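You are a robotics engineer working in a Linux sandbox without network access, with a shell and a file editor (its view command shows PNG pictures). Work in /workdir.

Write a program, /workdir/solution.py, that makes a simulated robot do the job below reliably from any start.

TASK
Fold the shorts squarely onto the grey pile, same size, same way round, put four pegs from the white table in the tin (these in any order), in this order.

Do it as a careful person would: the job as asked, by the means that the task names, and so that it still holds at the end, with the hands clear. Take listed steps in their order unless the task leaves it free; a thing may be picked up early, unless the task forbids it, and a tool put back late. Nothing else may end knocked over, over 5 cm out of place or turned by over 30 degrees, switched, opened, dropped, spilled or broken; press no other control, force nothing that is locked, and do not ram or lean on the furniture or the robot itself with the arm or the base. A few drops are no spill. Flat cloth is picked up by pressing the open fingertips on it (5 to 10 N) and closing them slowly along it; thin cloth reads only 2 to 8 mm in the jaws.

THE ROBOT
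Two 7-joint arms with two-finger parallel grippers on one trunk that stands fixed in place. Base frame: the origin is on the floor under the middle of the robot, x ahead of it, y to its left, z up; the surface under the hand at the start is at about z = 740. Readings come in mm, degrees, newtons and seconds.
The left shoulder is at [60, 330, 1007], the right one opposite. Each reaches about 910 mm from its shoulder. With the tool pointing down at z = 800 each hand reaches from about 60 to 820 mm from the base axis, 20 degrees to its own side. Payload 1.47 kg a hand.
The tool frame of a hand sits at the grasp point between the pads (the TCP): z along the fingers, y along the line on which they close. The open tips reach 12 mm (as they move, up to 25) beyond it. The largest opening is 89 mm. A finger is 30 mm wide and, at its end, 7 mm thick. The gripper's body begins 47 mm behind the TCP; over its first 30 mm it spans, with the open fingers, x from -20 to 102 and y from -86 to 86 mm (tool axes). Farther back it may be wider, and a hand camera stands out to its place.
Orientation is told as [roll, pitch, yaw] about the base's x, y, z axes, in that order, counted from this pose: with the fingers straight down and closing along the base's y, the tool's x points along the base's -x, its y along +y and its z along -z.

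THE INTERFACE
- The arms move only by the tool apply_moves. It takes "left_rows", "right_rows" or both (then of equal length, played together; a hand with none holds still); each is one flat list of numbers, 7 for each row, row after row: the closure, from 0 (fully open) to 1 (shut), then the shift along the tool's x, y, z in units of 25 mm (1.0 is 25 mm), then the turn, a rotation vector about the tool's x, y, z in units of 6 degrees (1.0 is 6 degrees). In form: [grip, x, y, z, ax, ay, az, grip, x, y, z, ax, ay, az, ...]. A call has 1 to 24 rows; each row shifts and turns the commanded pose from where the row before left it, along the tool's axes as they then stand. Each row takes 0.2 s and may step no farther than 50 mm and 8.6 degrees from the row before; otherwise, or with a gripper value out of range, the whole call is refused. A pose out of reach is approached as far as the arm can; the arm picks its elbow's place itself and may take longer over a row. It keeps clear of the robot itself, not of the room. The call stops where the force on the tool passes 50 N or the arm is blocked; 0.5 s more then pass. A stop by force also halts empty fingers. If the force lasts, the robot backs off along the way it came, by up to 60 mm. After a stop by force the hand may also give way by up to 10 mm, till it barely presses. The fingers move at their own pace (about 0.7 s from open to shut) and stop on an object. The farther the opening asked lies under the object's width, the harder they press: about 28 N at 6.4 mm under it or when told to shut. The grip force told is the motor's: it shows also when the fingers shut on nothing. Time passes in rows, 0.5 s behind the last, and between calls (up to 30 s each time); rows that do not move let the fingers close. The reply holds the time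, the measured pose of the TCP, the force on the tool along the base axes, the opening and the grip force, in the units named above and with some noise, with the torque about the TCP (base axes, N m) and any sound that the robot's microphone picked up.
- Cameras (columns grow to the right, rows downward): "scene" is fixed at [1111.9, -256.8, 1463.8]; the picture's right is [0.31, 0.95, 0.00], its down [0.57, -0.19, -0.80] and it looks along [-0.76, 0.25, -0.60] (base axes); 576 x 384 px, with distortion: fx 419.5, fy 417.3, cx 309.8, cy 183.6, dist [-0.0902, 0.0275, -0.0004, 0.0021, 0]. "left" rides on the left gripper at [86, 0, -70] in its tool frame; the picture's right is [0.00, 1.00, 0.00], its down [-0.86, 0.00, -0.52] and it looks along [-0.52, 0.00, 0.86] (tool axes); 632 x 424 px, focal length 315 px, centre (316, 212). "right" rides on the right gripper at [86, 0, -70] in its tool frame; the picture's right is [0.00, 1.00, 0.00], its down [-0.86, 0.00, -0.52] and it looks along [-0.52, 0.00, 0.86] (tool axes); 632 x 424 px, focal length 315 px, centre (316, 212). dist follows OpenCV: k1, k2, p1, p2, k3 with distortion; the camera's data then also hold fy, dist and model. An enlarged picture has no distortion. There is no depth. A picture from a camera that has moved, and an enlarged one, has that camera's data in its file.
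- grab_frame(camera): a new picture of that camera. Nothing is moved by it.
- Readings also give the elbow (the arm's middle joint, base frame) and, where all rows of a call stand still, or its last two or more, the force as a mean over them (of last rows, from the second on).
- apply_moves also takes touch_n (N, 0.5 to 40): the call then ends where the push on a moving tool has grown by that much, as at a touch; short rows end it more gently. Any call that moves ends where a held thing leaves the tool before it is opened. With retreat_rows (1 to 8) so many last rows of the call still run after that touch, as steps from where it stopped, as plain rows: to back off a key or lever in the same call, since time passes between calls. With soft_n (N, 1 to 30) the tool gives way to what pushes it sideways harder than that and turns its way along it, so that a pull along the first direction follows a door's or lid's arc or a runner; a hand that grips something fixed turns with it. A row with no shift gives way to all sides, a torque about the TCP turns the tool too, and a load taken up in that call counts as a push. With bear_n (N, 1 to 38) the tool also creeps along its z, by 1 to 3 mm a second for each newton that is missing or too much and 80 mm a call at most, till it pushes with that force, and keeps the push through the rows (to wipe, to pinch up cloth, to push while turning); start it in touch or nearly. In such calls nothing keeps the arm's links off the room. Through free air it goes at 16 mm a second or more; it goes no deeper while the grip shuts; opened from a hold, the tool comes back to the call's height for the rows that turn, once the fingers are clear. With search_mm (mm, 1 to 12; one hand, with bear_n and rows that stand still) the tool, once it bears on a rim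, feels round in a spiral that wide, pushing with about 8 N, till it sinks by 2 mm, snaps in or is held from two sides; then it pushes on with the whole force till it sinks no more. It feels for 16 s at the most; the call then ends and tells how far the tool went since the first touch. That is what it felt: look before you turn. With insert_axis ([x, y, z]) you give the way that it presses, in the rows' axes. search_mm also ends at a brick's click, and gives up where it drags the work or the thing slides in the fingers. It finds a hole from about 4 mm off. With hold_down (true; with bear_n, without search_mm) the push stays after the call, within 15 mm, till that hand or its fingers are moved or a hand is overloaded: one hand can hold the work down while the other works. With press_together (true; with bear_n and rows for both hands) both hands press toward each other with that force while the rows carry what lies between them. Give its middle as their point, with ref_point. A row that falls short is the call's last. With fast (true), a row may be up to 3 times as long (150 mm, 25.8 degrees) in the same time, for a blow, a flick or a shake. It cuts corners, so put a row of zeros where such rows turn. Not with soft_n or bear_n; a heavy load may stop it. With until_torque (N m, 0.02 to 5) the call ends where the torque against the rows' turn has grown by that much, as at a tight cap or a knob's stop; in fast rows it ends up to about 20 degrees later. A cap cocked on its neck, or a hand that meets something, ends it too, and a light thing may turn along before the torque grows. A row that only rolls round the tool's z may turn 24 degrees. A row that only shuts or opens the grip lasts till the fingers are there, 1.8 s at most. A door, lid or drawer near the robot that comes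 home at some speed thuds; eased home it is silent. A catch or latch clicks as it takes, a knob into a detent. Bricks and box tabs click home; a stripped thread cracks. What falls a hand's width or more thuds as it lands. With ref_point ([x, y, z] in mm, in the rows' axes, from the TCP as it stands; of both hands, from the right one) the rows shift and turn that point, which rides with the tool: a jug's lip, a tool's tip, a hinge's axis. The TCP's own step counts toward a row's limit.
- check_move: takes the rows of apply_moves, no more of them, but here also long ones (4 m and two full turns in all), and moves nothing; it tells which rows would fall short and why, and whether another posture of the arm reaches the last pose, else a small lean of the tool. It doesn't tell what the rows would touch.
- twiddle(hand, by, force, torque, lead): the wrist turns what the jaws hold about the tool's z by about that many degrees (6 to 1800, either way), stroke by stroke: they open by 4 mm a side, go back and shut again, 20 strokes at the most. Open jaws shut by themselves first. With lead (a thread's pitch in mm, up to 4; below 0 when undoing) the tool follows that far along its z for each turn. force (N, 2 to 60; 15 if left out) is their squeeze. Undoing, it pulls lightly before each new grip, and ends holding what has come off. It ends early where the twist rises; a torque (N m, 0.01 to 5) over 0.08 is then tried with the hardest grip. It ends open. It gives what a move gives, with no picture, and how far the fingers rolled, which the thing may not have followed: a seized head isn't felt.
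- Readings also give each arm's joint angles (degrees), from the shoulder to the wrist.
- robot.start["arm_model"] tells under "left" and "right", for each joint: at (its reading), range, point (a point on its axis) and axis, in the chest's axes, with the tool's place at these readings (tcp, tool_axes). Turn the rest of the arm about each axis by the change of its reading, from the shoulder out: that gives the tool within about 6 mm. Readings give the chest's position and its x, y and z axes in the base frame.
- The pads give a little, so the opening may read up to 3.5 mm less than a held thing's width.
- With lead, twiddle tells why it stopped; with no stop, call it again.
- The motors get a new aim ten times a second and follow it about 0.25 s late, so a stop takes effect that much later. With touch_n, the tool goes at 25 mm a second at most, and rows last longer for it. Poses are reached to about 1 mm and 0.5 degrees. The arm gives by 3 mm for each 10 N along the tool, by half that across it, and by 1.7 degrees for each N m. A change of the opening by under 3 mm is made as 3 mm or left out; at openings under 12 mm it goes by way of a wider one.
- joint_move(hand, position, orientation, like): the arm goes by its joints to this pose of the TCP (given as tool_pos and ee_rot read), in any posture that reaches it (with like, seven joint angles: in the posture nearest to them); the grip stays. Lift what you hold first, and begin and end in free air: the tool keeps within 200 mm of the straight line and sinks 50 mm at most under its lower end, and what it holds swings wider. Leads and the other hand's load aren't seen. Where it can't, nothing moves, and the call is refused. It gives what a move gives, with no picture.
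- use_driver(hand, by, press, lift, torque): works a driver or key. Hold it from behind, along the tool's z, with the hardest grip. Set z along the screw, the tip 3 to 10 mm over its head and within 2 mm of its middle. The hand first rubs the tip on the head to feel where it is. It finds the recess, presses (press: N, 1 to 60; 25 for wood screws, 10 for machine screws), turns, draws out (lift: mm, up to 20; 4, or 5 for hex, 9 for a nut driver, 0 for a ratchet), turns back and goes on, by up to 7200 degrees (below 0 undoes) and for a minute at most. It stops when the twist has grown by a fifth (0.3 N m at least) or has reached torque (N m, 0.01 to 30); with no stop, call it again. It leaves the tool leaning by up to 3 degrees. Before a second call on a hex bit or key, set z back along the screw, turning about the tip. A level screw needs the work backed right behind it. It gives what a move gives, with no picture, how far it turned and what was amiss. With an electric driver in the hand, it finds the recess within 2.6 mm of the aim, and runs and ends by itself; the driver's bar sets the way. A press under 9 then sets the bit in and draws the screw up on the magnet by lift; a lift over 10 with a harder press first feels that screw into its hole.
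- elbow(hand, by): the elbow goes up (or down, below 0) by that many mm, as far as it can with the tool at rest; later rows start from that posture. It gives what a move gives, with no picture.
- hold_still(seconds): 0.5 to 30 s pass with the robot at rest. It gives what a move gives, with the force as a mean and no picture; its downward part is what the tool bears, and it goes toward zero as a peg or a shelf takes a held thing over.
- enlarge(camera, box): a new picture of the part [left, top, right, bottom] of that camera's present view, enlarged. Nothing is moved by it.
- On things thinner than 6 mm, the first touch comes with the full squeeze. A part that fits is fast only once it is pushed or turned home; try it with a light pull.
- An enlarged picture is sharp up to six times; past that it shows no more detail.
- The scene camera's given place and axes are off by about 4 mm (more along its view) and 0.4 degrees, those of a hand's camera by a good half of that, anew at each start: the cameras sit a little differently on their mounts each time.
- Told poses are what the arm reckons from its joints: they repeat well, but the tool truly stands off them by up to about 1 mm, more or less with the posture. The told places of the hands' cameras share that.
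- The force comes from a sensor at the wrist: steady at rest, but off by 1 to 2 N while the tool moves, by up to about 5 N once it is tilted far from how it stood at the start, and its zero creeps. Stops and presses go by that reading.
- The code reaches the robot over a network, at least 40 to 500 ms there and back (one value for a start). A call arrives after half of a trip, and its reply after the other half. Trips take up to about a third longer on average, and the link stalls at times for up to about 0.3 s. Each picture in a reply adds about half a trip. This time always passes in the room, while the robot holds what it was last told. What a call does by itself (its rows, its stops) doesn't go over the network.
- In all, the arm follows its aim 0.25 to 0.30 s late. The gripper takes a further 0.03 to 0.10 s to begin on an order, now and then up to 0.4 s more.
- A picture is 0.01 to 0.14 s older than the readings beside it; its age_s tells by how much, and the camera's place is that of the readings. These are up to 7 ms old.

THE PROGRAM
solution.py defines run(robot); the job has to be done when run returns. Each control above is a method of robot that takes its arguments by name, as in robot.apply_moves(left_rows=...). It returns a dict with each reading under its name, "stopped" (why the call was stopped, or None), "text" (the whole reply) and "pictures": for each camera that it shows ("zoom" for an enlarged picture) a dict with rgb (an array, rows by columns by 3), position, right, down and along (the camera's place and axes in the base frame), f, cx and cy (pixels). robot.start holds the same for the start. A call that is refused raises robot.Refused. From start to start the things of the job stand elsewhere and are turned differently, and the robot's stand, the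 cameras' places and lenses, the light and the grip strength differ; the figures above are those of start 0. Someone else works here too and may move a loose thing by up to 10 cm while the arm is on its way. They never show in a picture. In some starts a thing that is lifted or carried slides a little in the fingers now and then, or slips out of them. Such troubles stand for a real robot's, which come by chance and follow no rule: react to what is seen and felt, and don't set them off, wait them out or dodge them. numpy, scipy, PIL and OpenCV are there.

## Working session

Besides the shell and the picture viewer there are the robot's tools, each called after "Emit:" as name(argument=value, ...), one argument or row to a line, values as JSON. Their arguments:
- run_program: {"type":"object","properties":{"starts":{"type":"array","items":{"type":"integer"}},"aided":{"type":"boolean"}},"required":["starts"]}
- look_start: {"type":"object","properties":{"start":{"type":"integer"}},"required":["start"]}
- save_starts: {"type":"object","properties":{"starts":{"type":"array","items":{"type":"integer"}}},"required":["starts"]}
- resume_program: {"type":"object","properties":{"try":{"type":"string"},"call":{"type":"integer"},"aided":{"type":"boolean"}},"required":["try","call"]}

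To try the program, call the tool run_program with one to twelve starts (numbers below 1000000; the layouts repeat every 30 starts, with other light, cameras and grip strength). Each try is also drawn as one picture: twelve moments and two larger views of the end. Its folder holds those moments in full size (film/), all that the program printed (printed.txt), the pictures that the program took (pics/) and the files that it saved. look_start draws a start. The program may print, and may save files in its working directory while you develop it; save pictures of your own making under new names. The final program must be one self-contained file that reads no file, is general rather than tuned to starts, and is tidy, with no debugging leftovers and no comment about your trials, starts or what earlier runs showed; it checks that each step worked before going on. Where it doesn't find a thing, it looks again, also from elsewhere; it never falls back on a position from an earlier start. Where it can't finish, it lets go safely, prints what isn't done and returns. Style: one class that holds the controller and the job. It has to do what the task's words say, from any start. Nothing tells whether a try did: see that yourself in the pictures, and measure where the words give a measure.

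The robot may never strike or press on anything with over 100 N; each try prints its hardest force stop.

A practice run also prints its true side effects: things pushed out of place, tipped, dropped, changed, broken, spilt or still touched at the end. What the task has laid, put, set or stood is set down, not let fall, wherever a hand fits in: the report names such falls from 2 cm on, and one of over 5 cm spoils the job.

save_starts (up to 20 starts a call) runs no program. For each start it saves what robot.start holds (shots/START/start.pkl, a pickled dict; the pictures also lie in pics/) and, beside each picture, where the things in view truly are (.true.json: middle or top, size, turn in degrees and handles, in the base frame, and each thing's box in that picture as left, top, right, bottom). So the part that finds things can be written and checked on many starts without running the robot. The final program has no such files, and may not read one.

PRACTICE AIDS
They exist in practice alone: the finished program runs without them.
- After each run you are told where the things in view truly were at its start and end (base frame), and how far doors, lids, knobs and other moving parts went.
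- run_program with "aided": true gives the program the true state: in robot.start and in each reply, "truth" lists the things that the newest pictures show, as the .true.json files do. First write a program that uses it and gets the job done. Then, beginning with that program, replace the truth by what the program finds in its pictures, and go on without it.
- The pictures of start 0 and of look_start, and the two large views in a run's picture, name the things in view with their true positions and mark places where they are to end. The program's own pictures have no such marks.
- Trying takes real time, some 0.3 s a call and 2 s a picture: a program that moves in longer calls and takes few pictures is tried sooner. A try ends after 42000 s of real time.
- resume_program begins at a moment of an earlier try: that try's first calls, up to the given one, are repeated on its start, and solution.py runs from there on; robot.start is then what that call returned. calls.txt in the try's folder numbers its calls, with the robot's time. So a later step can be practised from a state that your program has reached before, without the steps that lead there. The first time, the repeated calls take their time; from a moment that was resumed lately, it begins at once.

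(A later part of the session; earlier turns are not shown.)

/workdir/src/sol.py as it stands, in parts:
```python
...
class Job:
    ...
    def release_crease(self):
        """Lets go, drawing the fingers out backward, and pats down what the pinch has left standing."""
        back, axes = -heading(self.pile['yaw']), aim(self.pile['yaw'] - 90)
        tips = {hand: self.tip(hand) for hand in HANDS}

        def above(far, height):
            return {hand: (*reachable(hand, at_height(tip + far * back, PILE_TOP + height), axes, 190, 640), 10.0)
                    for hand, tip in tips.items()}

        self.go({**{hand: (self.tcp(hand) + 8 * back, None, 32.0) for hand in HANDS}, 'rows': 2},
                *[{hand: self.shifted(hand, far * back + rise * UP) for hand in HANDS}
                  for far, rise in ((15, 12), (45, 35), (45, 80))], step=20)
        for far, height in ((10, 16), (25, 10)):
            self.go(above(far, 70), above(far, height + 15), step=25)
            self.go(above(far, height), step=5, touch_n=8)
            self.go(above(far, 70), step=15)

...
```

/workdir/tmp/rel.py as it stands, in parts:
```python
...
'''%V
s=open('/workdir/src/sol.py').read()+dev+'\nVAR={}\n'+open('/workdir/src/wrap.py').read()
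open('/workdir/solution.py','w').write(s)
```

```bash
cd /workdir && ls runs/028_start931032 runs/028_start931032/pics; cat runs/028_start931032/calls.txt | head -60; cat tmp/u.py; cat tmp/ends.py
```

```text
runs/028_start931032:
calls.txt
film
film.png
log.txt
misfit2_left_22.pkl
misfit2_right_21.pkl
pics
printed.txt
rep_left_12.pkl
rep_left_18.pkl
rep_left_2.pkl
rep_left_6.pkl
rep_right_13.pkl
rep_right_19.pkl
rep_right_3.pkl
rep_right_7.pkl
rep_scene_1.pkl
rep_scene_11.pkl
rep_scene_17.pkl
rep_scene_5.pkl
solution.py

runs/028_start931032/pics:
041_scene.json
041_scene.png
042_left.json
042_left.png
043_right.json
043_right.png
045_scene.json
045_scene.png
046_left.json
046_left.png
047_right.json
047_right.png
052_scene.json
052_scene.png
053_left.json
053_left.png
054_right.json
054_right.png
059_scene.json
059_scene.png
060_left.json
060_left.png
061_right.json
061_right.png
063_right.json
063_right.png
064_left.json
064_left.png
1 6.2 s joint_move
2 9.1 s joint_move
3 9.4 s grab_frame
4 9.8 s grab_frame
5 13.2 s joint_move
6 16.1 s joint_move
7 17.3 s apply_moves
8 18.6 s apply_moves
9 19.8 s apply_moves
10 21.4 s apply_moves
11 23.9 s apply_moves
12 29.7 s apply_moves
13 33.9 s apply_moves
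14 36.4 s apply_moves
15 39.8 s joint_move
16 42.5 s joint_move
17 44.1 s apply_moves
18 44.4 s grab_frame
19 44.8 s grab_frame
20 47.5 s apply_moves
21 49.2 s apply_moves
22 50.8 s apply_moves
23 60.7 s apply_moves
24 64.0 s apply_moves
25 67.2 s apply_moves
26 67.5 s grab_frame
27 70.6 s apply_moves
28 74.4 s apply_moves
29 74.7 s grab_frame
30 75.1 s grab_frame
31 75.5 s grab_frame
32 78.0 s apply_moves
33 78.3 s grab_frame
34 78.6 s grab_frame
35 79.0 s grab_frame
36 80.9 s apply_moves
37 82.6 s apply_moves
38 84.2 s apply_moves
39 84.4 s grab_frame
40 84.8 s grab_frame
41 85.2 s grab_frame
42 86.7 s apply_moves
43 88.3 s apply_moves
44 89.9 s apply_moves
45 90.1 s grab_frame
46 90.6 s grab_frame
47 91.0 s grab_frame
48 94.0 s apply_moves
49 94.3 s grab_frame
50 94.7 s grab_frame
# measures unaided tries: tmp/ends.py holds the true end poses copied from the report
import sys,glob,json,cv2,numpy as np
sys.path.insert(0,'/workdir/src'); sys.path.insert(0,'/workdir/tmp')
from sol import *
from ends import E
class R: start={'left_finger_gap':89,'right_finger_gap':89}
j=Job(R); tiles=[]; tiles1=[]; half=np.array([139,158.5])
def load(f):
    p=json.load(open(f[:-3]+'json')); p['rgb']=cv2.imread(f)[...,::-1].copy(); return p
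def crop(p,v,c,yaw,z,w,h):
    im=j.warp(v,p['rgb'],z); Rm=turn('z',yaw)[:2,:2]
    A=Rm@np.array([[0,-1],[-1,0.]]); b=c-MAP_ORIGIN-A@[w/2,h/2]
    return cv2.warpAffine(im,np.c_[A,b],(w,h),flags=cv2.INTER_LINEAR|cv2.WARP_INVERSE_MAP)[...,::-1].copy()
for d in sorted(sum((glob.glob(f'runs/{a}_*') for a in sys.argv[1:]),[])):
    st=int(d.split('start')[1]); (x,y,a),pts=E[st]; c,yaw=np.array([x,y],float),a+90
    fs=sorted(glob.glob(d+'/pics/*.png'))[3:]; cams=''.join(f.split('_')[-1][0] for f in fs); k=cams.index('lrrr')
    p=load(fs[k+3]); v=j.sort_pixels(p,'right'); o=to_frame(j.cloth_outline([v],PILE_TOP+10),c,yaw)
    f=lambda p:(np.concatenate([-p.min(0),p.max(0)])-np.tile(half,2)).round().astype(int)
    P=to_frame(np.array(pts),c,yaw)
    print(str(st).ljust(7),'L%-2d'%(st%30),'outline n,r,f,l',f(o),'size',(np.ptp(o,axis=0)-2*half).round(),'true corners r,f,l',f(P)[1:],P.round().astype(int).tolist())
    t=crop(p,v,c,yaw,PILE_TOP+10,390,360); cv2.rectangle(t,(195-158,180-139),(195+158,180+139),(0,255,255),1); cv2.putText(t,f'{st} L{st%30}',(4,16),0,0.55,(0,0,255),2); tiles.append(t)
    p=load(fs[k]); v=j.sort_pixels(p,'left'); o=j.cloth_outline([v],TABLE+10)
    t=cv2.resize(crop(p,v,(o.min(0)+o.max(0))/2,0,TABLE+12,420,540),(280,360)); tiles1.append(t)
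rows=[np.hstack([a,b]) for a,b in zip(tiles1,tiles)]
while len(rows)%3: rows.append(rows[0]*0)
cv2.imwrite('tmp/a.png',np.vstack([np.hstack(rows[i:i+3]) for i in range(0,len(rows),3)]))
E={954190:((595,-395,-86),[(600,-509),(684,-530),(731,-433),(727,-424),(718,-238)]),
873013:((529,-502,-91),[(569,-644),(602,-659),(676,-555),(673,-524),(677,-356)]),
727625:((481,-393,-93),[(492,-527),(526,-558),(614,-440),(602,-420),(603,-242)]),
123750:((631,-443,-88),[(665,-573),(714,-593),(779,-486),(769,-463),(766,-287)]),
250773:((528,-334,-95),[(538,-438),(598,-486),(671,-389),(668,-360),(685,-195)]),
378802:((618,-296,-87),[(642,-419),(692,-455),(760,-316),(733,-329),(730,-139)]),
691776:((532,-345,-88),[(559,-488),(605,-509),(672,-380),(675,-359),(662,-189)]),
931032:((571,-351,-87),[(612,-486),(660,-501),(693,-395),(684,-388),(676,-203)]),
834467:((574,-502,-89),[(620,-628),(661,-635),(714,-537),(711,-526),(707,-340)]),
699188:((529,-407,-90),[(560,-543),(612,-552),(668,-458),(661,-433),(665,-259)]),
}
```

View /workdir/runs/028_start931032/film.png

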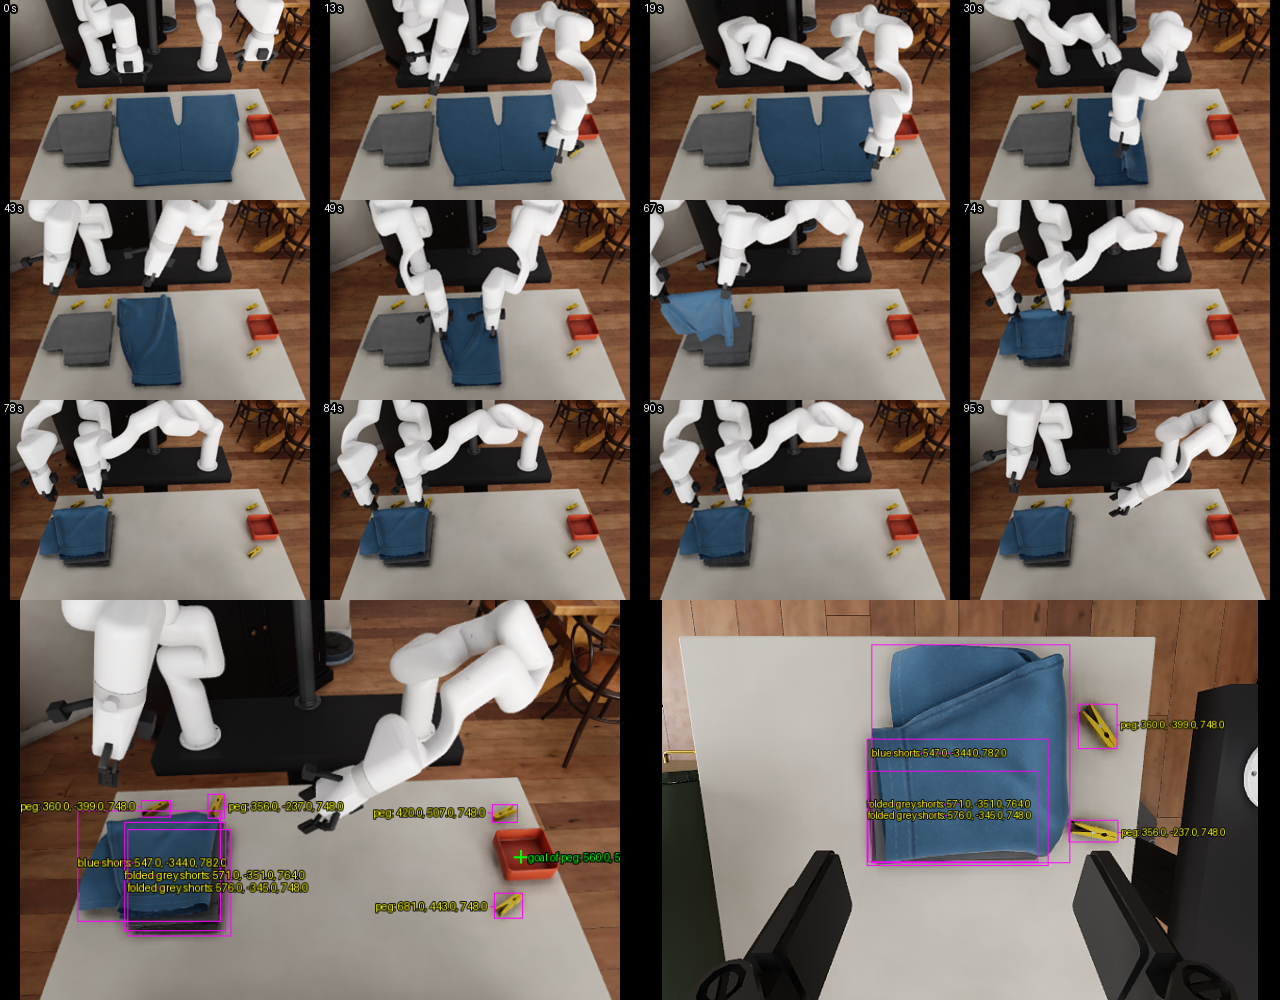

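```bash
cd /workdir && python -c "
import cv2,numpy as np
d='runs/028_start931032/pics/'
r=[np.hstack([cv2.resize(cv2.imread(d+f'{a:03d}_scene.png')[130:330,0:300],(632,424)),cv2.imread(d+f'{a+1:03d}_left.png'),cv2.imread(d+f'{a+2:03d}_right.png')]) for a in (41,45,59)]
cv2.imwrite('tmp/a.png',np.vstack(r))
"; python tmp/u.py 027; cp tmp/a.png tmp/b.png;  python -c "
import cv2,numpy as np
d='runs/028_start931032/pics/'
r=[np.hstack([cv2.resize(cv2.imread(d+f'{a:03d}_scene.png')[130:330,0:300],(632,424)),cv2.imread(d+f'{a+1:03d}_left.png'),cv2.imread(d+f'{a+2:03d}_right.png')]) for a in (41,45,59)]
cv2.imwrite('tmp/a.png',np.vstack(r))
"
```

```text
123750  L0  outline n,r,f,l [ 1 -8  5  0] size [ 7. -8.] true corners r,f,l [-6  7 -7] [[29, -131], [78, -153], [146, -48], [137, -25], [140, 151]]
250773  L3  outline n,r,f,l [ -7 -13   8   5] size [ 1. -9.] true corners r,f,l [-13   8  -6] [[19, -103], [83, -145], [147, -42], [142, -14], [144, 152]]
378802  L22 outline n,r,f,l [ 9  3 -1  1] size [8. 4.] true corners r,f,l [ 4  2 -8] [[18, -124], [66, -163], [141, -27], [113, -39], [120, 151]]
691776  L6  outline n,r,f,l [-3  8  8  0] size [4. 8.] true corners r,f,l [ 8  3 -7] [[22, -144], [67, -166], [139, -40], [142, -19], [135, 151]]
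699188  L8  outline n,r,f,l [  3 -10   0  -4] size [  3. -15.] true corners r,f,l [-14   0 -10] [[31, -136], [83, -145], [139, -51], [132, -26], [136, 148]]
727625  L5  outline n,r,f,l [10  8 -4  3] size [ 6. 11.] true corners r,f,l [ 4 -4 -1] [[18, -133], [54, -162], [135, -40], [122, -21], [114, 157]]
834467  L17 outline n,r,f,l [ -3 -23  -1   1] size [ -4. -22.] true corners r,f,l [-24   0   1] [[44, -127], [85, -134], [139, -37], [137, -26], [136, 160]]
873013  L13 outline n,r,f,l [-6 -5 11 -2] size [ 5. -7.] true corners r,f,l [ -3   9 -10] [[42, -141], [76, -156], [148, -50], [144, -19], [145, 149]]
931032  L12 outline n,r,f,l [ 19  -3 -22 -10] size [ -3. -14.] true corners r,f,l [ -4 -19 -16] [[34, -137], [81, -154], [120, -50], [111, -43], [113, 142]]
954190  L10 outline n,r,f,l [  3 -15  -1  -4] size [  3. -19.] true corners r,f,l [-18  -5 -10] [[-3, -114], [79, -141], [133, -47], [130, -38], [134, 148]]
```

View /workdir/tmp/a.png

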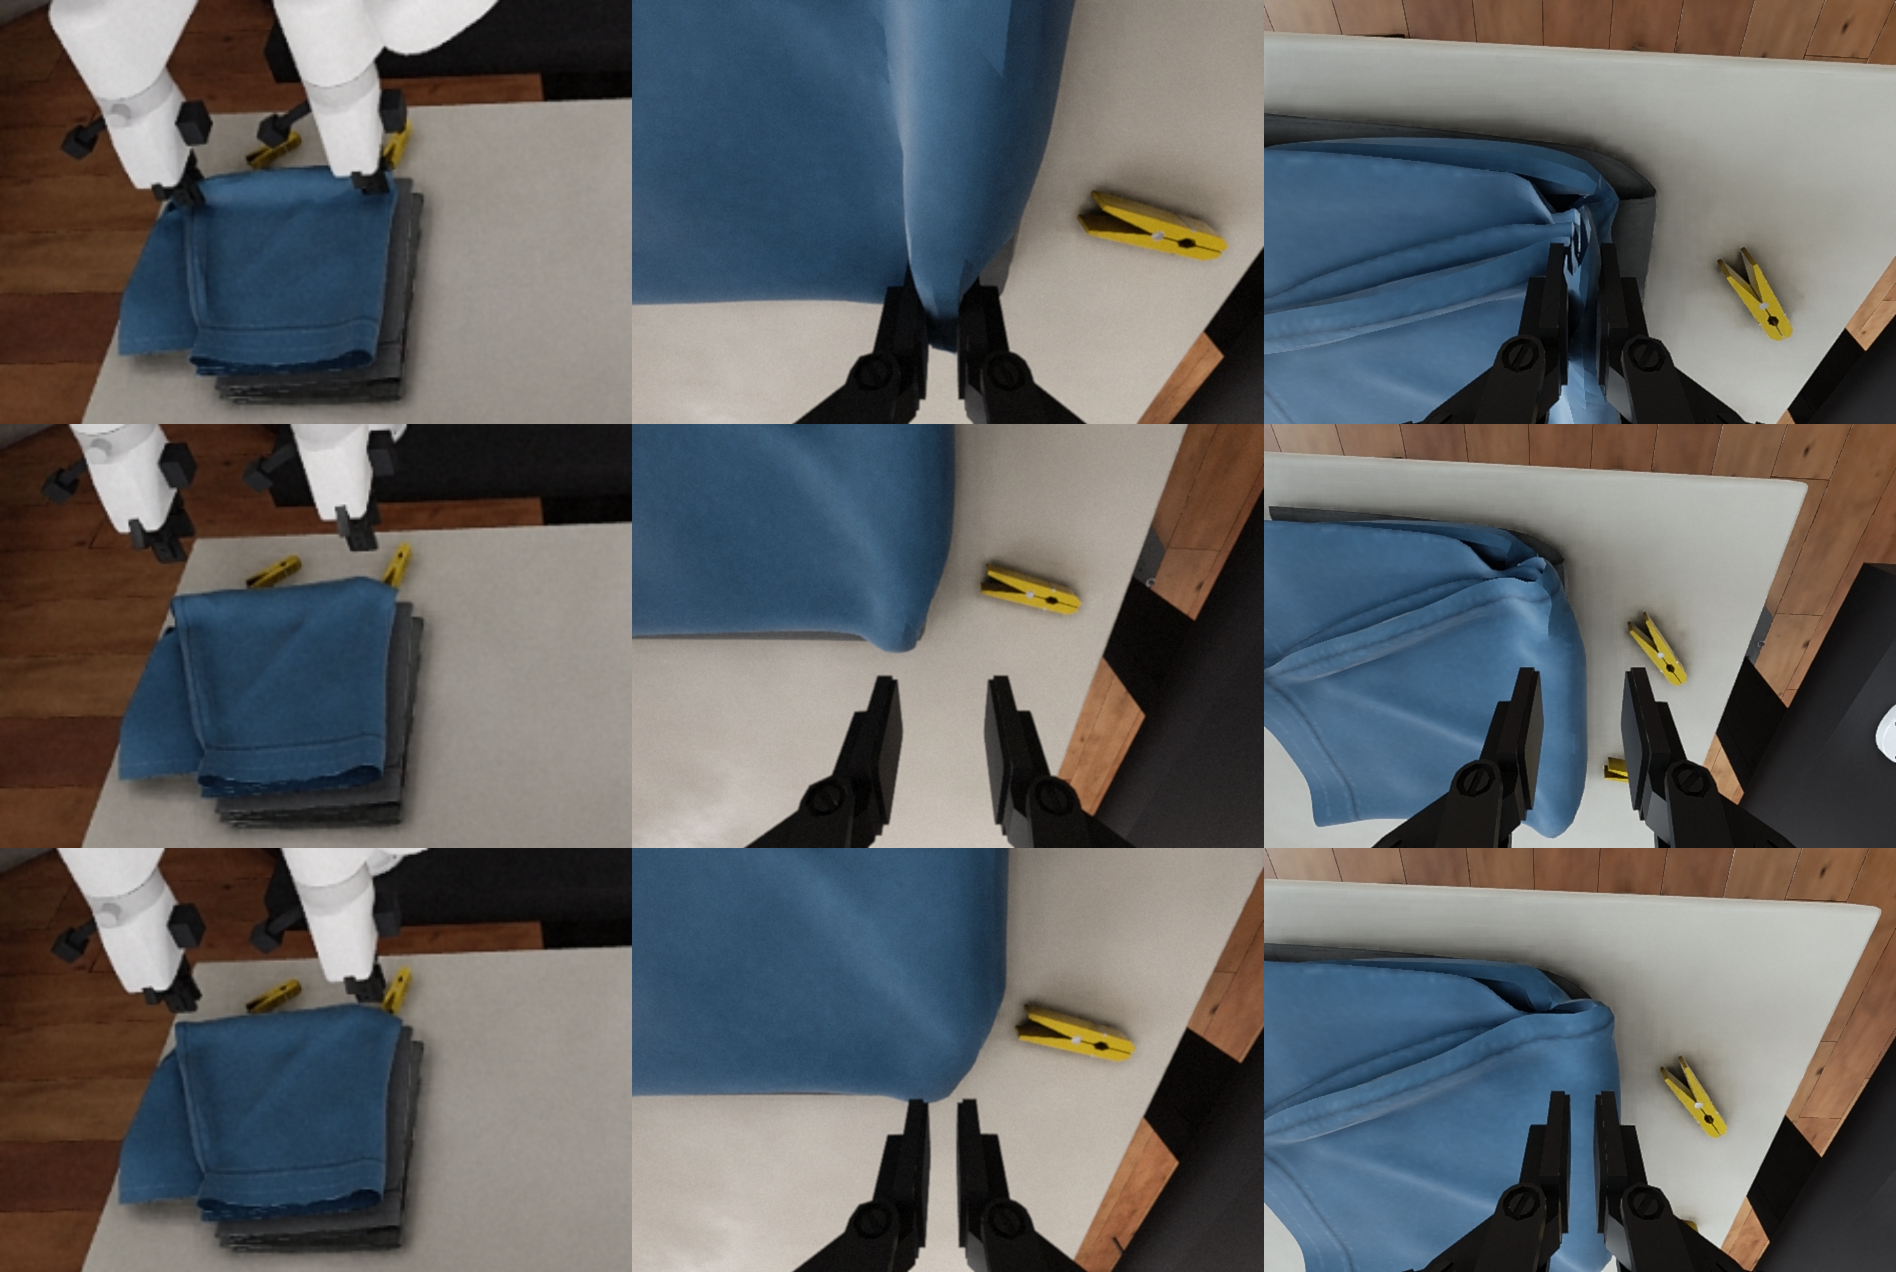

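View /workdir/tmp/b.png

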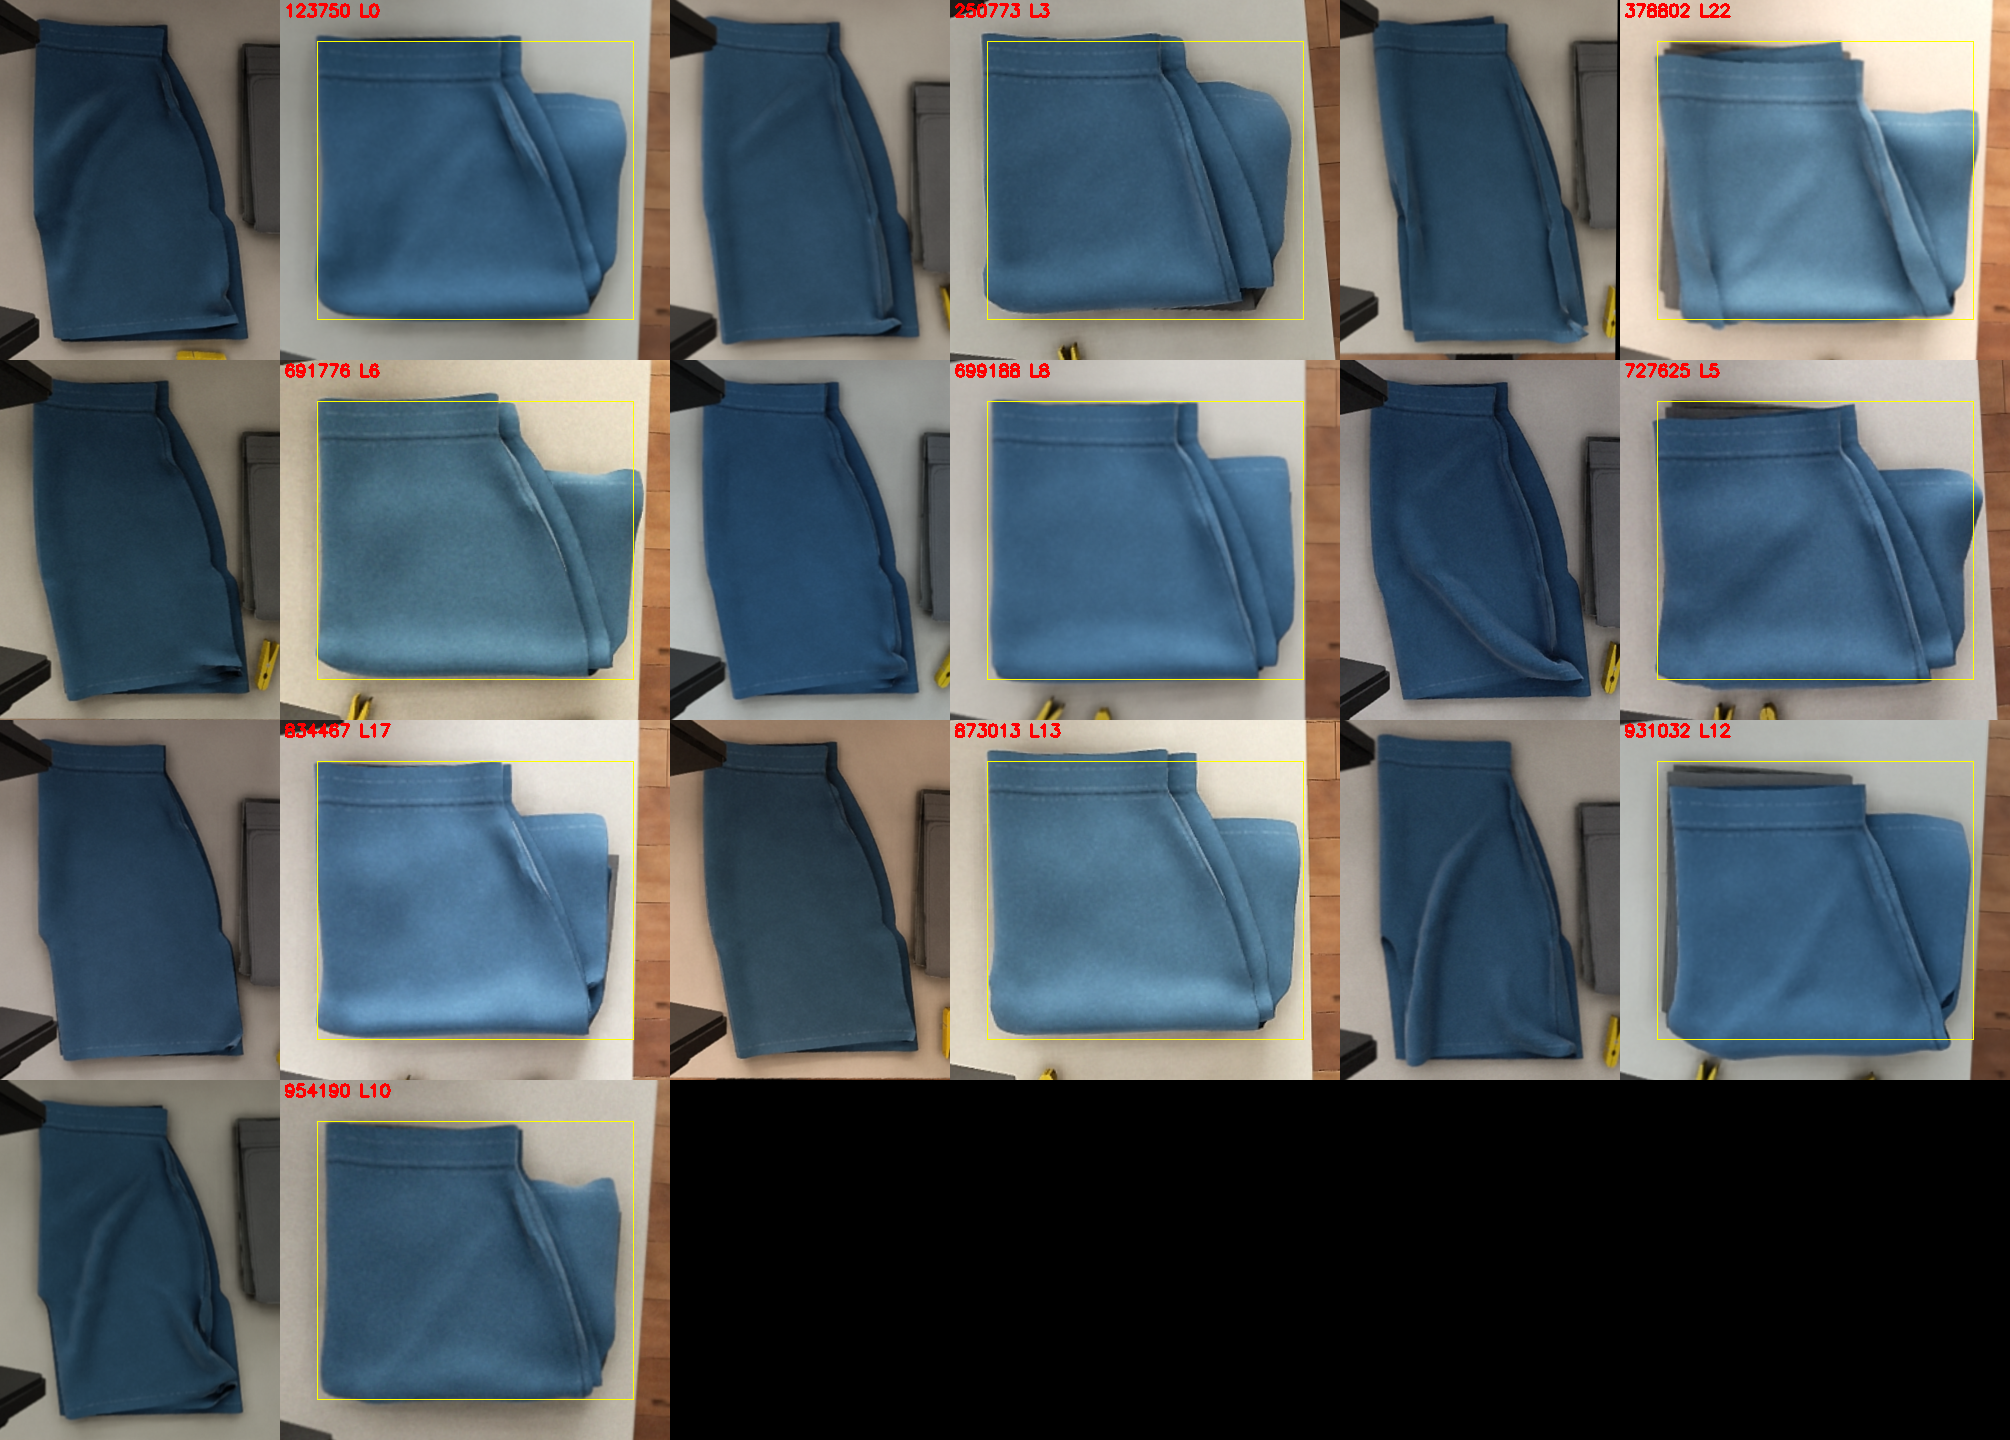

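```bash
cd /workdir && python tmp/rel.py "dict(split=1,pics=('left',),pat=())"
```

```text
(no output)
```

Emit:
resume_program(
  try="027_start931032",
  call=28,
  aided=true,
)

```text
start 931032: the program ran to its end; ended at 88 s after 19 calls; force stops 0; side effects: none; picture: runs/029_start931032/film.png
truly, at the start (base frame, mm): blue shorts middle [563.0, 120.0, 742.0], its own corners (two of the hem, then the upper outer ends) [[325.0, 438.0, 745.0], [325.0, -198.0, 745.0], [805.0, -78.0, 746.0], [804.0, 315.0, 750.0]], the middle of its top edge [805.0, 120.0, 742.0], 100% lying open; peg middle [356.0, -237.0, 748.0], turned -13.0 degrees; peg tin top [560.0, 510.0, 744.0], turned 0.0 degrees; peg middle [360.0, -399.0, 748.0], turned -51.0 degrees; peg middle [681.0, 443.0, 748.0], turned -59.0 degrees; peg middle [420.0, 507.0, 748.0], turned 115.0 degrees; tin middle [560.0, 510.0, 762.0], turned 0.0 degrees; folded grey shorts middle [571.0, -351.0, 764.0], turned -87.0 degrees; folded grey shorts middle [576.0, -345.0, 748.0], turned -90.0 degrees
truly, at the end (base frame, mm): blue shorts middle [549.0, -344.0, 783.0], its own corners (two of the hem, then the upper outer ends) [[611.0, -486.0, 773.0], [661.0, -501.0, 758.0], [695.0, -397.0, 775.0], [687.0, -391.0, 805.0]], the middle of its top edge [681.0, -206.0, 790.0], 30% lying open; peg middle [356.0, -237.0, 748.0], turned -13.0 degrees; peg tin top [560.0, 510.0, 744.0], turned 0.0 degrees; peg middle [360.0, -399.0, 748.0], turned -51.0 degrees; peg middle [681.0, 443.0, 748.0], turned -59.0 degrees; peg middle [420.0, 507.0, 748.0], turned 115.0 degrees; folded grey shorts middle [571.0, -351.0, 764.0], turned -87.0 degrees; folded grey shorts middle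 [576.0, -345.0, 748.0], turned -90.0 degrees
{'left': array([ 463., -238.,  794.]), 'right': array([ 472., -456.,  794.])}
held top 825.0 mid [553.0, -344.0, 784.0] corners [[458, -217, 811], [459, -483, 781], [660, -502, 759], [688, -210, 794]] neck [688.0, -210.0, 794.0] gaps [9.6, 9.6] f [[1.0, -0.0, 2.0], [1.0, 1.0, 0.0]]
key top 822.0 mid [551.0, -344.0, 783.0] corners [[444, -213, 801], [457, -485, 776], [660, -501, 757], [688, -209, 791]] neck [688.0, -209.0, 791.0] gaps [31.8, 31.4] f [[0.0, 0.0, -0.0], [0.0, -0.0, 0.0]]
key top 819.0 mid [551.0, -344.0, 783.0] corners [[441, -213, 798], [454, -487, 812], [661, -501, 758], [688, -213, 786]] neck [686.0, -212.0, 796.0] gaps [31.8, 31.4] f [[1.0, -0.0, -0.0], [-0.0, -1.0, 0.0]]
key top 818.0 mid [549.0, -344.0, 783.0] corners [[439, -214, 798], [450, -488, 808], [661, -501, 758], [681, -206, 790]] neck [681.0, -206.0, 790.0] gaps [31.8, 31.4] f [[-0.0, 0.0, -0.0], [-0.0, -0.0, 1.0]]
key top 818.0 mid [549.0, -344.0, 783.0] corners [[439, -214, 798], [450, -488, 808], [661, -501, 758], [681, -206, 790]] neck [681.0, -206.0, 790.0] gaps [31.8, 31.4] f [[-0.0, 0.0, -0.0], [-0.0, -0.0, 0.0]]
released top 818.0 mid [549.0, -344.0, 783.0] corners [[439, -214, 798], [450, -488, 808], [661, -501, 758], [681, -206, 790]] neck [681.0, -206.0, 790.0] gaps [31.8, 31.4] f [[-0.0, 0.0, -0.0], [-0.0, -0.0, 0.0]]
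```

```bash
cd /workdir && python tmp/rel.py "dict(rel=((12,16),(30,40),(30,80)),st=10)"
```

```text
(no output)
```

Emit:
resume_program(
  try="027_start931032",
  call=28,
  aided=true,
)

```text
start 931032: the program ran to its end; ended at 92 s after 14 calls; force stops 0; side effects: none; picture: runs/030_start931032/film.png
truly, at the start (base frame, mm): blue shorts middle [563.0, 120.0, 742.0], its own corners (two of the hem, then the upper outer ends) [[325.0, 438.0, 745.0], [325.0, -198.0, 745.0], [805.0, -78.0, 746.0], [804.0, 315.0, 750.0]], the middle of its top edge [805.0, 120.0, 742.0], 100% lying open; peg middle [356.0, -237.0, 748.0], turned -13.0 degrees; peg tin top [560.0, 510.0, 744.0], turned 0.0 degrees; peg middle [360.0, -399.0, 748.0], turned -51.0 degrees; peg middle [681.0, 443.0, 748.0], turned -59.0 degrees; peg middle [420.0, 507.0, 748.0], turned 115.0 degrees; tin middle [560.0, 510.0, 762.0], turned 0.0 degrees; folded grey shorts middle [571.0, -351.0, 764.0], turned -87.0 degrees; folded grey shorts middle [576.0, -345.0, 748.0], turned -90.0 degrees
truly, at the end (base frame, mm): blue shorts middle [551.0, -344.0, 782.0], its own corners (two of the hem, then the upper outer ends) [[612.0, -486.0, 773.0], [658.0, -501.0, 758.0], [695.0, -399.0, 775.0], [691.0, -397.0, 800.0]], the middle of its top edge [688.0, -209.0, 790.0], 31% lying open; peg middle [356.0, -237.0, 748.0], turned -13.0 degrees; peg tin top [560.0, 510.0, 744.0], turned 0.0 degrees; peg middle [360.0, -399.0, 748.0], turned -51.0 degrees; peg middle [681.0, 443.0, 748.0], turned -59.0 degrees; peg middle [420.0, 507.0, 748.0], turned 115.0 degrees; folded grey shorts middle [571.0, -351.0, 764.0], turned -87.0 degrees; folded grey shorts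 middle [576.0, -345.0, 748.0], turned -90.0 degrees
{'left': array([ 463., -238.,  794.]), 'right': array([ 472., -456.,  794.])}
held top 825.0 mid [553.0, -344.0, 784.0] corners [[458, -217, 811], [459, -483, 781], [660, -502, 759], [688, -210, 794]] neck [688.0, -210.0, 794.0] gaps [9.6, 9.6] f [[1.0, -0.0, 2.0], [1.0, 1.0, 0.0]]
released top 819.0 mid [551.0, -344.0, 783.0] corners [[444, -213, 802], [455, -486, 813], [660, -501, 757], [688, -209, 791]] neck [688.0, -209.0, 791.0] gaps [31.8, 31.4] f [[0.0, 0.0, -1.0], [0.0, 0.0, 0.0]]
pat top 805.0 mid [551.0, -344.0, 782.0] corners [[437, -212, 787], [442, -481, 785], [658, -501, 758], [688, -209, 790]] neck [688.0, -209.0, 790.0] gaps [10.0, 9.2] f [[-0.0, 0.0, -0.0], [-0.0, -0.0, 0.0]]
pat top 804.0 mid [551.0, -344.0, 782.0] corners [[436, -212, 784], [441, -483, 784], [658, -501, 758], [688, -209, 790]] neck [688.0, -209.0, 790.0] gaps [10.0, 9.2] f [[0.0, 0.0, 0.0], [0.0, -0.0, 0.0]]
```

```bash
cd /workdir && for d in runs/027_*; do echo $d $(awk '{print $4}' $d/calls.txt | head -90 | tr '\n' ' ' | sed 's/apply_moves/a/g;s/joint_move/j/g;s/grab_frame/g/g;s/ //g'); done
```

```text
runs/027_start123750 jjggjgjaaaaaaaaaaaajjggjjaaaaaaaajjaggaaaaaagaaaaaaaaaagjagjjagjagaaaaaaaaaajjagaaaaagaaaa
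runs/027_start250773 jjggjjaaaaaaaajjaggaaaaaagaaaaaaaaaagjagjjagjagaaaaaaaaaajjagaaaaagaaaaajagaaaaagaaaaajaga
runs/027_start378802 jjggjgjaaaaaaaaaaaaajjggjjaaaaaaaajjaggaaaaaagaaaaaaaaaagjagjagjjagaaaaagaaaaajagaaaaagaaa
runs/027_start691776 jjggjgjaaaaaaaaaaaajjggjjaaaaaaaajjaggaaaaaagaaaaaaaaaagjagjjagjagaaaaaaaaaajjagaaaaagaaaa
runs/027_start699188 jjggjgjaaaaaaaaaaaajjggjjaaaaaaaajjaggaaaaaagaaaaaaaaaagjagjjagjagaaaaaaaaaajagaaaaaaaaaaj
runs/027_start727625 jjggjgjaaaaaaaaaaajjggjjaaaaaaaajjaggaaaaaaaaaaagaaaaaaaaaagjagjjagjjagaaaaagagaaaaagaaaaa
runs/027_start834467 jjggjjaaaaaaaajjaggaaaaaagaaaaaaaaaagjagjjagjagaaaaaaaaaajagaaaaaaaaaajjagaaaaagaaaaajagaa
runs/027_start873013 jjggjgjaaaaaaaaaaajjggjjaaaaaaaajjaggaaaaaagaaaaaaaaaagjagjjagjagaaaaagagaaaaaaaaaajagaaaa
runs/027_start931032 jjggjjaaaaaaaajjaggaaaaaagaaaaaaaaaagjagjjagjagaaaaaaaaaajjagaaaaagaaaaajagaaaaagaaaaajaga
runs/027_start954190 jjggjgjaaaaaaaaaaaajjggjjaaaaaaaajjaggaaaaaagaaaaaaaaaagjagjjagjagaaaaaaaaaajjagaaaaagaaaa
```

```bash
cd /workdir && for d in runs/027_*; do s=$(awk '{print $4}' $d/calls.txt | tr '\n' ' ' | sed 's/apply_moves/a/g;s/joint_move/j/g;s/grab_frame/g/g;s/ //g'); python -c "
s='$s';print('$d',s.index('agaaaaaaaaaagj')+2+2)"; done
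```

```text
runs/027_start123750 47
runs/027_start250773 28
runs/027_start378802 48
runs/027_start691776 47
runs/027_start699188 47
runs/027_start727625 51
runs/027_start834467 28
runs/027_start873013 46
runs/027_start931032 28
runs/027_start954190 47
```

Emit:
resume_program(
  try="027_start378802",
  call=48,
  aided=true,
)

```text
start 378802: the program ran to its end; ended at 118 s after 14 calls; force stops 0; side effects: none; picture: runs/031_start378802/film.png
truly, at the start (base frame, mm): blue shorts middle [563.0, 170.0, 742.0], its own corners (two of the hem, then the upper outer ends) [[325.0, 488.0, 745.0], [325.0, -148.0, 745.0], [805.0, -29.0, 746.0], [804.0, 365.0, 750.0]], the middle of its top edge [805.0, 170.0, 742.0], 100% lying open; peg middle [386.0, 533.0, 748.0], turned -57.0 degrees; peg tin top [560.0, 527.0, 744.0], turned -90.0 degrees; peg middle [350.0, -189.0, 748.0], turned -11.0 degrees; peg middle [325.0, 580.0, 748.0], turned 84.0 degrees; peg middle [391.0, -308.0, 748.0], turned 152.0 degrees; tin middle [560.0, 527.0, 763.0], turned -90.0 degrees
truly, at the end (base frame, mm): blue shorts middle [599.0, -288.0, 782.0], its own corners (two of the hem, then the upper outer ends) [[642.0, -419.0, 773.0], [692.0, -455.0, 781.0], [760.0, -316.0, 776.0], [733.0, -329.0, 807.0]], the middle of its top edge [730.0, -139.0, 796.0], 31% lying open; peg middle [350.0, -189.0, 748.0], turned -11.0 degrees; peg middle [391.0, -308.0, 748.0], turned 152.0 degrees; folded grey shorts middle [618.0, -296.0, 764.0], turned -87.0 degrees; folded grey shorts middle [624.0, -289.0, 748.0], turned -90.0 degrees
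{'left': array([ 514., -184.,  797.]), 'right': array([ 525., -397.,  794.])}
held top 826.0 mid [601.0, -287.0, 785.0] corners [[510, -168, 806], [529, -444, 791], [692, -455, 782], [730, -136, 787]] neck [729.0, -140.0, 797.0] gaps [9.7, 9.7] f [[1.0, -4.0, 1.0], [1.0, 4.0, 1.0]]
released top 811.0 mid [599.0, -288.0, 783.0] corners [[485, -174, 797], [499, -436, 803], [692, -455, 781], [730, -135, 785]] neck [730.0, -139.0, 795.0] gaps [31.5, 31.9] f [[0.0, 0.0, -0.0], [0.0, -0.0, 0.0]]
pat top 807.0 mid [599.0, -288.0, 782.0] corners [[481, -173, 789], [501, -441, 783], [692, -455, 781], [731, -135, 785]] neck [730.0, -139.0, 795.0] gaps [10.4, 10.1] f [[0.0, 0.0, -0.0], [0.0, -1.0, -0.0]]
pat top 807.0 mid [599.0, -288.0, 782.0] corners [[480, -173, 785], [495, -436, 791], [692, -455, 781], [730, -135, 786]] neck [730.0, -139.0, 796.0] gaps [10.4, 10.1] f [[-0.0, 0.0, 0.0], [0.0, 0.0, 0.0]]
```

Emit:
resume_program(
  try="027_start727625",
  call=51,
  aided=true,
)

```text
start 727625: the program ran to its end; ended at 125 s after 14 calls; force stops 0; side effects: none; picture: runs/032_start727625/film.png
truly, at the start (base frame, mm): blue shorts middle [463.0, 70.0, 742.0], its own corners (two of the hem, then the upper outer ends) [[225.0, 388.0, 744.0], [225.0, -248.0, 745.0], [705.0, -129.0, 746.0], [704.0, 265.0, 750.0]], the middle of its top edge [705.0, 70.0, 742.0], 100% lying open; peg middle [271.0, -276.0, 748.0], turned -14.0 degrees; peg tin top [460.0, 427.0, 744.0], turned -90.0 degrees; peg middle [268.0, -333.0, 748.0], turned -174.0 degrees; peg middle [605.0, 376.0, 748.0], turned 102.0 degrees; peg middle [322.0, 466.0, 748.0], turned -90.0 degrees; tin middle [460.0, 427.0, 763.0], turned -90.0 degrees; folded grey shorts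 middle [473.0, -397.0, 765.0], turned -89.0 degrees; folded grey shorts middle [478.0, -391.0, 749.0], turned -92.0 degrees
truly, at the end (base frame, mm): blue shorts middle [458.0, -375.0, 782.0], its own corners (two of the hem, then the upper outer ends) [[492.0, -527.0, 774.0], [526.0, -558.0, 773.0], [614.0, -440.0, 777.0], [602.0, -420.0, 801.0]], the middle of its top edge [603.0, -242.0, 776.0], 32% lying open; peg middle [271.0, -276.0, 748.0], turned -14.0 degrees; peg tin top [462.0, 455.0, 744.0], turned -90.0 degrees; peg middle [268.0, -333.0, 748.0], turned -174.0 degrees; peg middle [605.0, 376.0, 748.0], turned 102.0 degrees; peg middle [322.0, 466.0, 748.0], turned -90.0 degrees; folded grey shorts middle [481.0, -393.0, 764.0], turned -93.0 degrees; folded grey shorts middle [487.0, -387.0, 748.0], turned -96.0 degrees
truly, parts that move: kitchen scale tare button slides from 0 (shut) to 2 (open) mm: -0 at the start, -0 to -0 on the way, -0 at the end
{'left': array([ 398., -254.,  798.]), 'right': array([ 378., -500.,  793.])}
held top 842.0 mid [463.0, -376.0, 788.0] corners [[398, -233, 807], [377, -541, 790], [536, -550, 780], [605, -238, 784]] neck [603.0, -242.0, 776.0] gaps [7.7, 6.4] f [[0.0, -5.0, -0.0], [1.0, 6.0, 0.0]]
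released top 812.0 mid [458.0, -375.0, 783.0] corners [[364, -233, 810], [347, -526, 790], [536, -550, 780], [605, -238, 783]] neck [603.0, -242.0, 776.0] gaps [32.0, 32.3] f [[0.0, -0.0, 0.0], [0.0, -0.0, 0.0]]
pat top 808.0 mid [458.0, -375.0, 783.0] corners [[356, -236, 797], [346, -527, 783], [536, -550, 780], [605, -238, 783]] neck [603.0, -242.0, 776.0] gaps [9.9, 10.4] f [[0.0, 0.0, -0.0], [0.0, -0.0, 0.0]]
pat top 803.0 mid [458.0, -375.0, 782.0] corners [[351, -233, 789], [346, -527, 778], [536, -550, 781], [605, -238, 783]] neck [603.0, -242.0, 776.0] gaps [9.9, 10.4] f [[0.0, -0.0, 0.0], [0.0, -0.0, 0.0]]
```

Emit:
resume_program(
  try="027_start873013",
  call=46,
  aided=true,
)

```text
start 873013: the program ran to its end; ended at 133 s after 14 calls; force stops 0; side effects: none; picture: runs/033_start873013/film.png
truly, at the start (base frame, mm): blue shorts middle [513.0, -30.0, 742.0], its own corners (two of the hem, then the upper outer ends) [[275.0, 288.0, 744.0], [275.0, -348.0, 745.0], [755.0, -229.0, 746.0], [754.0, 165.0, 750.0]], the middle of its top edge [755.0, -30.0, 742.0], 100% lying open; peg middle [272.0, 363.0, 748.0], turned 27.0 degrees; peg tin top [510.0, 327.0, 744.0], turned -90.0 degrees; peg middle [308.0, -391.0, 748.0], turned 180.0 degrees; peg middle [360.0, 322.0, 748.0], turned -20.0 degrees; peg middle [262.0, -527.0, 748.0], turned -62.0 degrees; tin middle [510.0, 327.0, 763.0], turned -90.0 degrees; folded grey shorts middle [529.0, -502.0, 764.0], turned -91.0 degrees; folded grey shorts middle [535.0, -496.0, 748.0], turned -93.0 degrees
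truly, at the end (base frame, mm): blue shorts middle [521.0, -483.0, 781.0], its own corners (two of the hem, then the upper outer ends) [[569.0, -644.0, 773.0], [602.0, -659.0, 761.0], [676.0, -555.0, 773.0], [673.0, -524.0, 794.0]], the middle of its top edge [677.0, -356.0, 774.0], 33% lying open; peg middle [272.0, 363.0, 748.0], turned 27.0 degrees; peg tin top [507.0, 358.0, 744.0], turned -90.0 degrees; peg middle [308.0, -391.0, 748.0], turned 180.0 degrees; peg middle [360.0, 322.0, 748.0], turned -20.0 degrees; peg middle [262.0, -527.0, 748.0], turned -62.0 degrees; folded grey shorts middle [529.0, -502.0, 764.0], turned -91.0 degrees; folded grey shorts middle [535.0, -496.0, 748.0], turned -93.0 degrees
{'left': array([ 437., -361.,  792.]), 'right': array([ 433., -605.,  795.])}
held top 824.0 mid [523.0, -482.0, 784.0] corners [[437, -342, 805], [434, -641, 788], [601, -659, 762], [676, -348, 783]] neck [677.0, -356.0, 776.0] gaps [11.5, 8.4] f [[1.0, -9.0, -1.0], [2.0, 8.0, 2.0]]
released top 809.0 mid [522.0, -483.0, 782.0] corners [[414, -350, 787], [411, -628, 791], [601, -659, 761], [676, -348, 781]] neck [677.0, -356.0, 774.0] gaps [32.3, 31.5] f [[0.0, -0.0, -0.0], [-0.0, 0.0, 0.0]]
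pat top 801.0 mid [521.0, -483.0, 781.0] corners [[406, -351, 785], [408, -629, 783], [602, -659, 761], [676, -348, 781]] neck [677.0, -356.0, 774.0] gaps [10.1, 10.5] f [[-0.0, -0.0, -0.0], [-0.0, 0.0, 0.0]]
pat top 800.0 mid [521.0, -483.0, 781.0] corners [[405, -351, 783], [407, -629, 780], [602, -659, 761], [676, -348, 781]] neck [677.0, -356.0, 774.0] gaps [10.1, 10.5] f [[-0.0, -0.0, 0.0], [0.0, -0.0, 0.0]]
```

Emit:
resume_program(
  try="027_start250773",
  call=28,
  aided=true,
)

```text
start 250773: the program ran to its end; ended at 90 s after 14 calls; force stops 0; side effects: none; picture: runs/034_start250773/film.png
truly, at the start (base frame, mm): blue shorts middle [513.0, 120.0, 742.0], its own corners (two of the hem, then the upper outer ends) [[275.0, 438.0, 745.0], [275.0, -197.0, 746.0], [755.0, -79.0, 746.0], [754.0, 315.0, 750.0]], the middle of its top edge [755.0, 120.0, 742.0], 100% lying open; peg middle [318.0, -242.0, 748.0], turned 10.0 degrees; peg tin top [678.0, 527.0, 744.0], turned 179.0 degrees; peg middle [273.0, -476.0, 748.0], turned 142.0 degrees; peg middle [398.0, 469.0, 748.0], turned -155.0 degrees; peg middle [281.0, 513.0, 748.0], turned -78.0 degrees; folded grey shorts middle [516.0, -345.0, 765.0], turned -89.0 degrees; folded grey shorts middle [522.0, -339.0, 749.0], turned -91.0 degrees; tin middle [678.0, 527.0, 762.0], turned 179.0 degrees
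truly, at the end (base frame, mm): blue shorts middle [528.0, -311.0, 782.0], its own corners (two of the hem, then the upper outer ends) [[538.0, -438.0, 773.0], [598.0, -486.0, 741.0], [672.0, -389.0, 762.0], [668.0, -360.0, 802.0]], the middle of its top edge [685.0, -195.0, 773.0], 33% lying open; peg middle [318.0, -242.0, 748.0], turned 10.0 degrees; peg tin top [678.0, 527.0, 744.0], turned 179.0 degrees; peg middle [273.0, -476.0, 748.0], turned 142.0 degrees; peg middle [398.0, 469.0, 748.0], turned -155.0 degrees; peg middle [281.0, 513.0, 748.0], turned -78.0 degrees; folded grey shorts middle [528.0, -334.0, 764.0], turned -95.0 degrees; folded grey shorts middle [534.0, -329.0, 748.0], turned -98.0 degrees
truly, parts that move: kitchen scale tare button slides from 0 (shut) to 2 (open) mm: -0 at the start, -0 to -0 on the way, -0 at the end
{'left': array([ 445., -195.,  795.]), 'right': array([ 425., -430.,  793.])}
held top 827.0 mid [529.0, -311.0, 784.0] corners [[420, -459, 800], [607, -480, 750], [685, -188, 782], [433, -175, 784]] neck [685.0, -195.0, 774.0] gaps [11.0, 5.7] f [[1.0, -1.0, 0.0], [0.0, 0.0, 0.0]]
released top 816.0 mid [528.0, -311.0, 783.0] corners [[413, -458, 798], [607, -480, 750], [685, -187, 780], [422, -171, 779]] neck [685.0, -195.0, 774.0] gaps [31.5, 31.5] f [[0.0, 0.0, 0.0], [-0.0, 0.0, -0.0]]
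pat top 811.0 mid [528.0, -311.0, 782.0] corners [[412, -456, 795], [607, -480, 750], [685, -187, 780], [420, -171, 774]] neck [685.0, -195.0, 773.0] gaps [10.3, 9.1] f [[0.0, 0.0, 0.0], [-0.0, 0.0, -0.0]]
pat top 809.0 mid [528.0, -311.0, 782.0] corners [[412, -455, 793], [607, -480, 750], [685, -187, 780], [420, -171, 774]] neck [685.0, -195.0, 773.0] gaps [10.3, 9.1] f [[-0.0, -0.0, 0.0], [0.0, 0.0, -0.0]]
```

```bash
cd /workdir && cp src/sol.py src/sol_v8.py && python - <<'E'
s=open('src/sol.py').read()
a="for far, rise in ((15, 12), (45, 35), (45, 80))], step=20)"
assert s.count(a)==1
s=s.replace(a,"for far, rise in ((12, 16), (30, 40), (30, 80))], step=10)")
open('src/sol.py','w').write(s)
E
cp src/sol.py solution.py && python -m py_compile solution.py && diff src/sol_v8.py solution.py
```

```text
706c706
<                   for far, rise in ((15, 12), (45, 35), (45, 80))], step=20)
---
>                   for far, rise in ((12, 16), (30, 40), (30, 80))], step=10)
```

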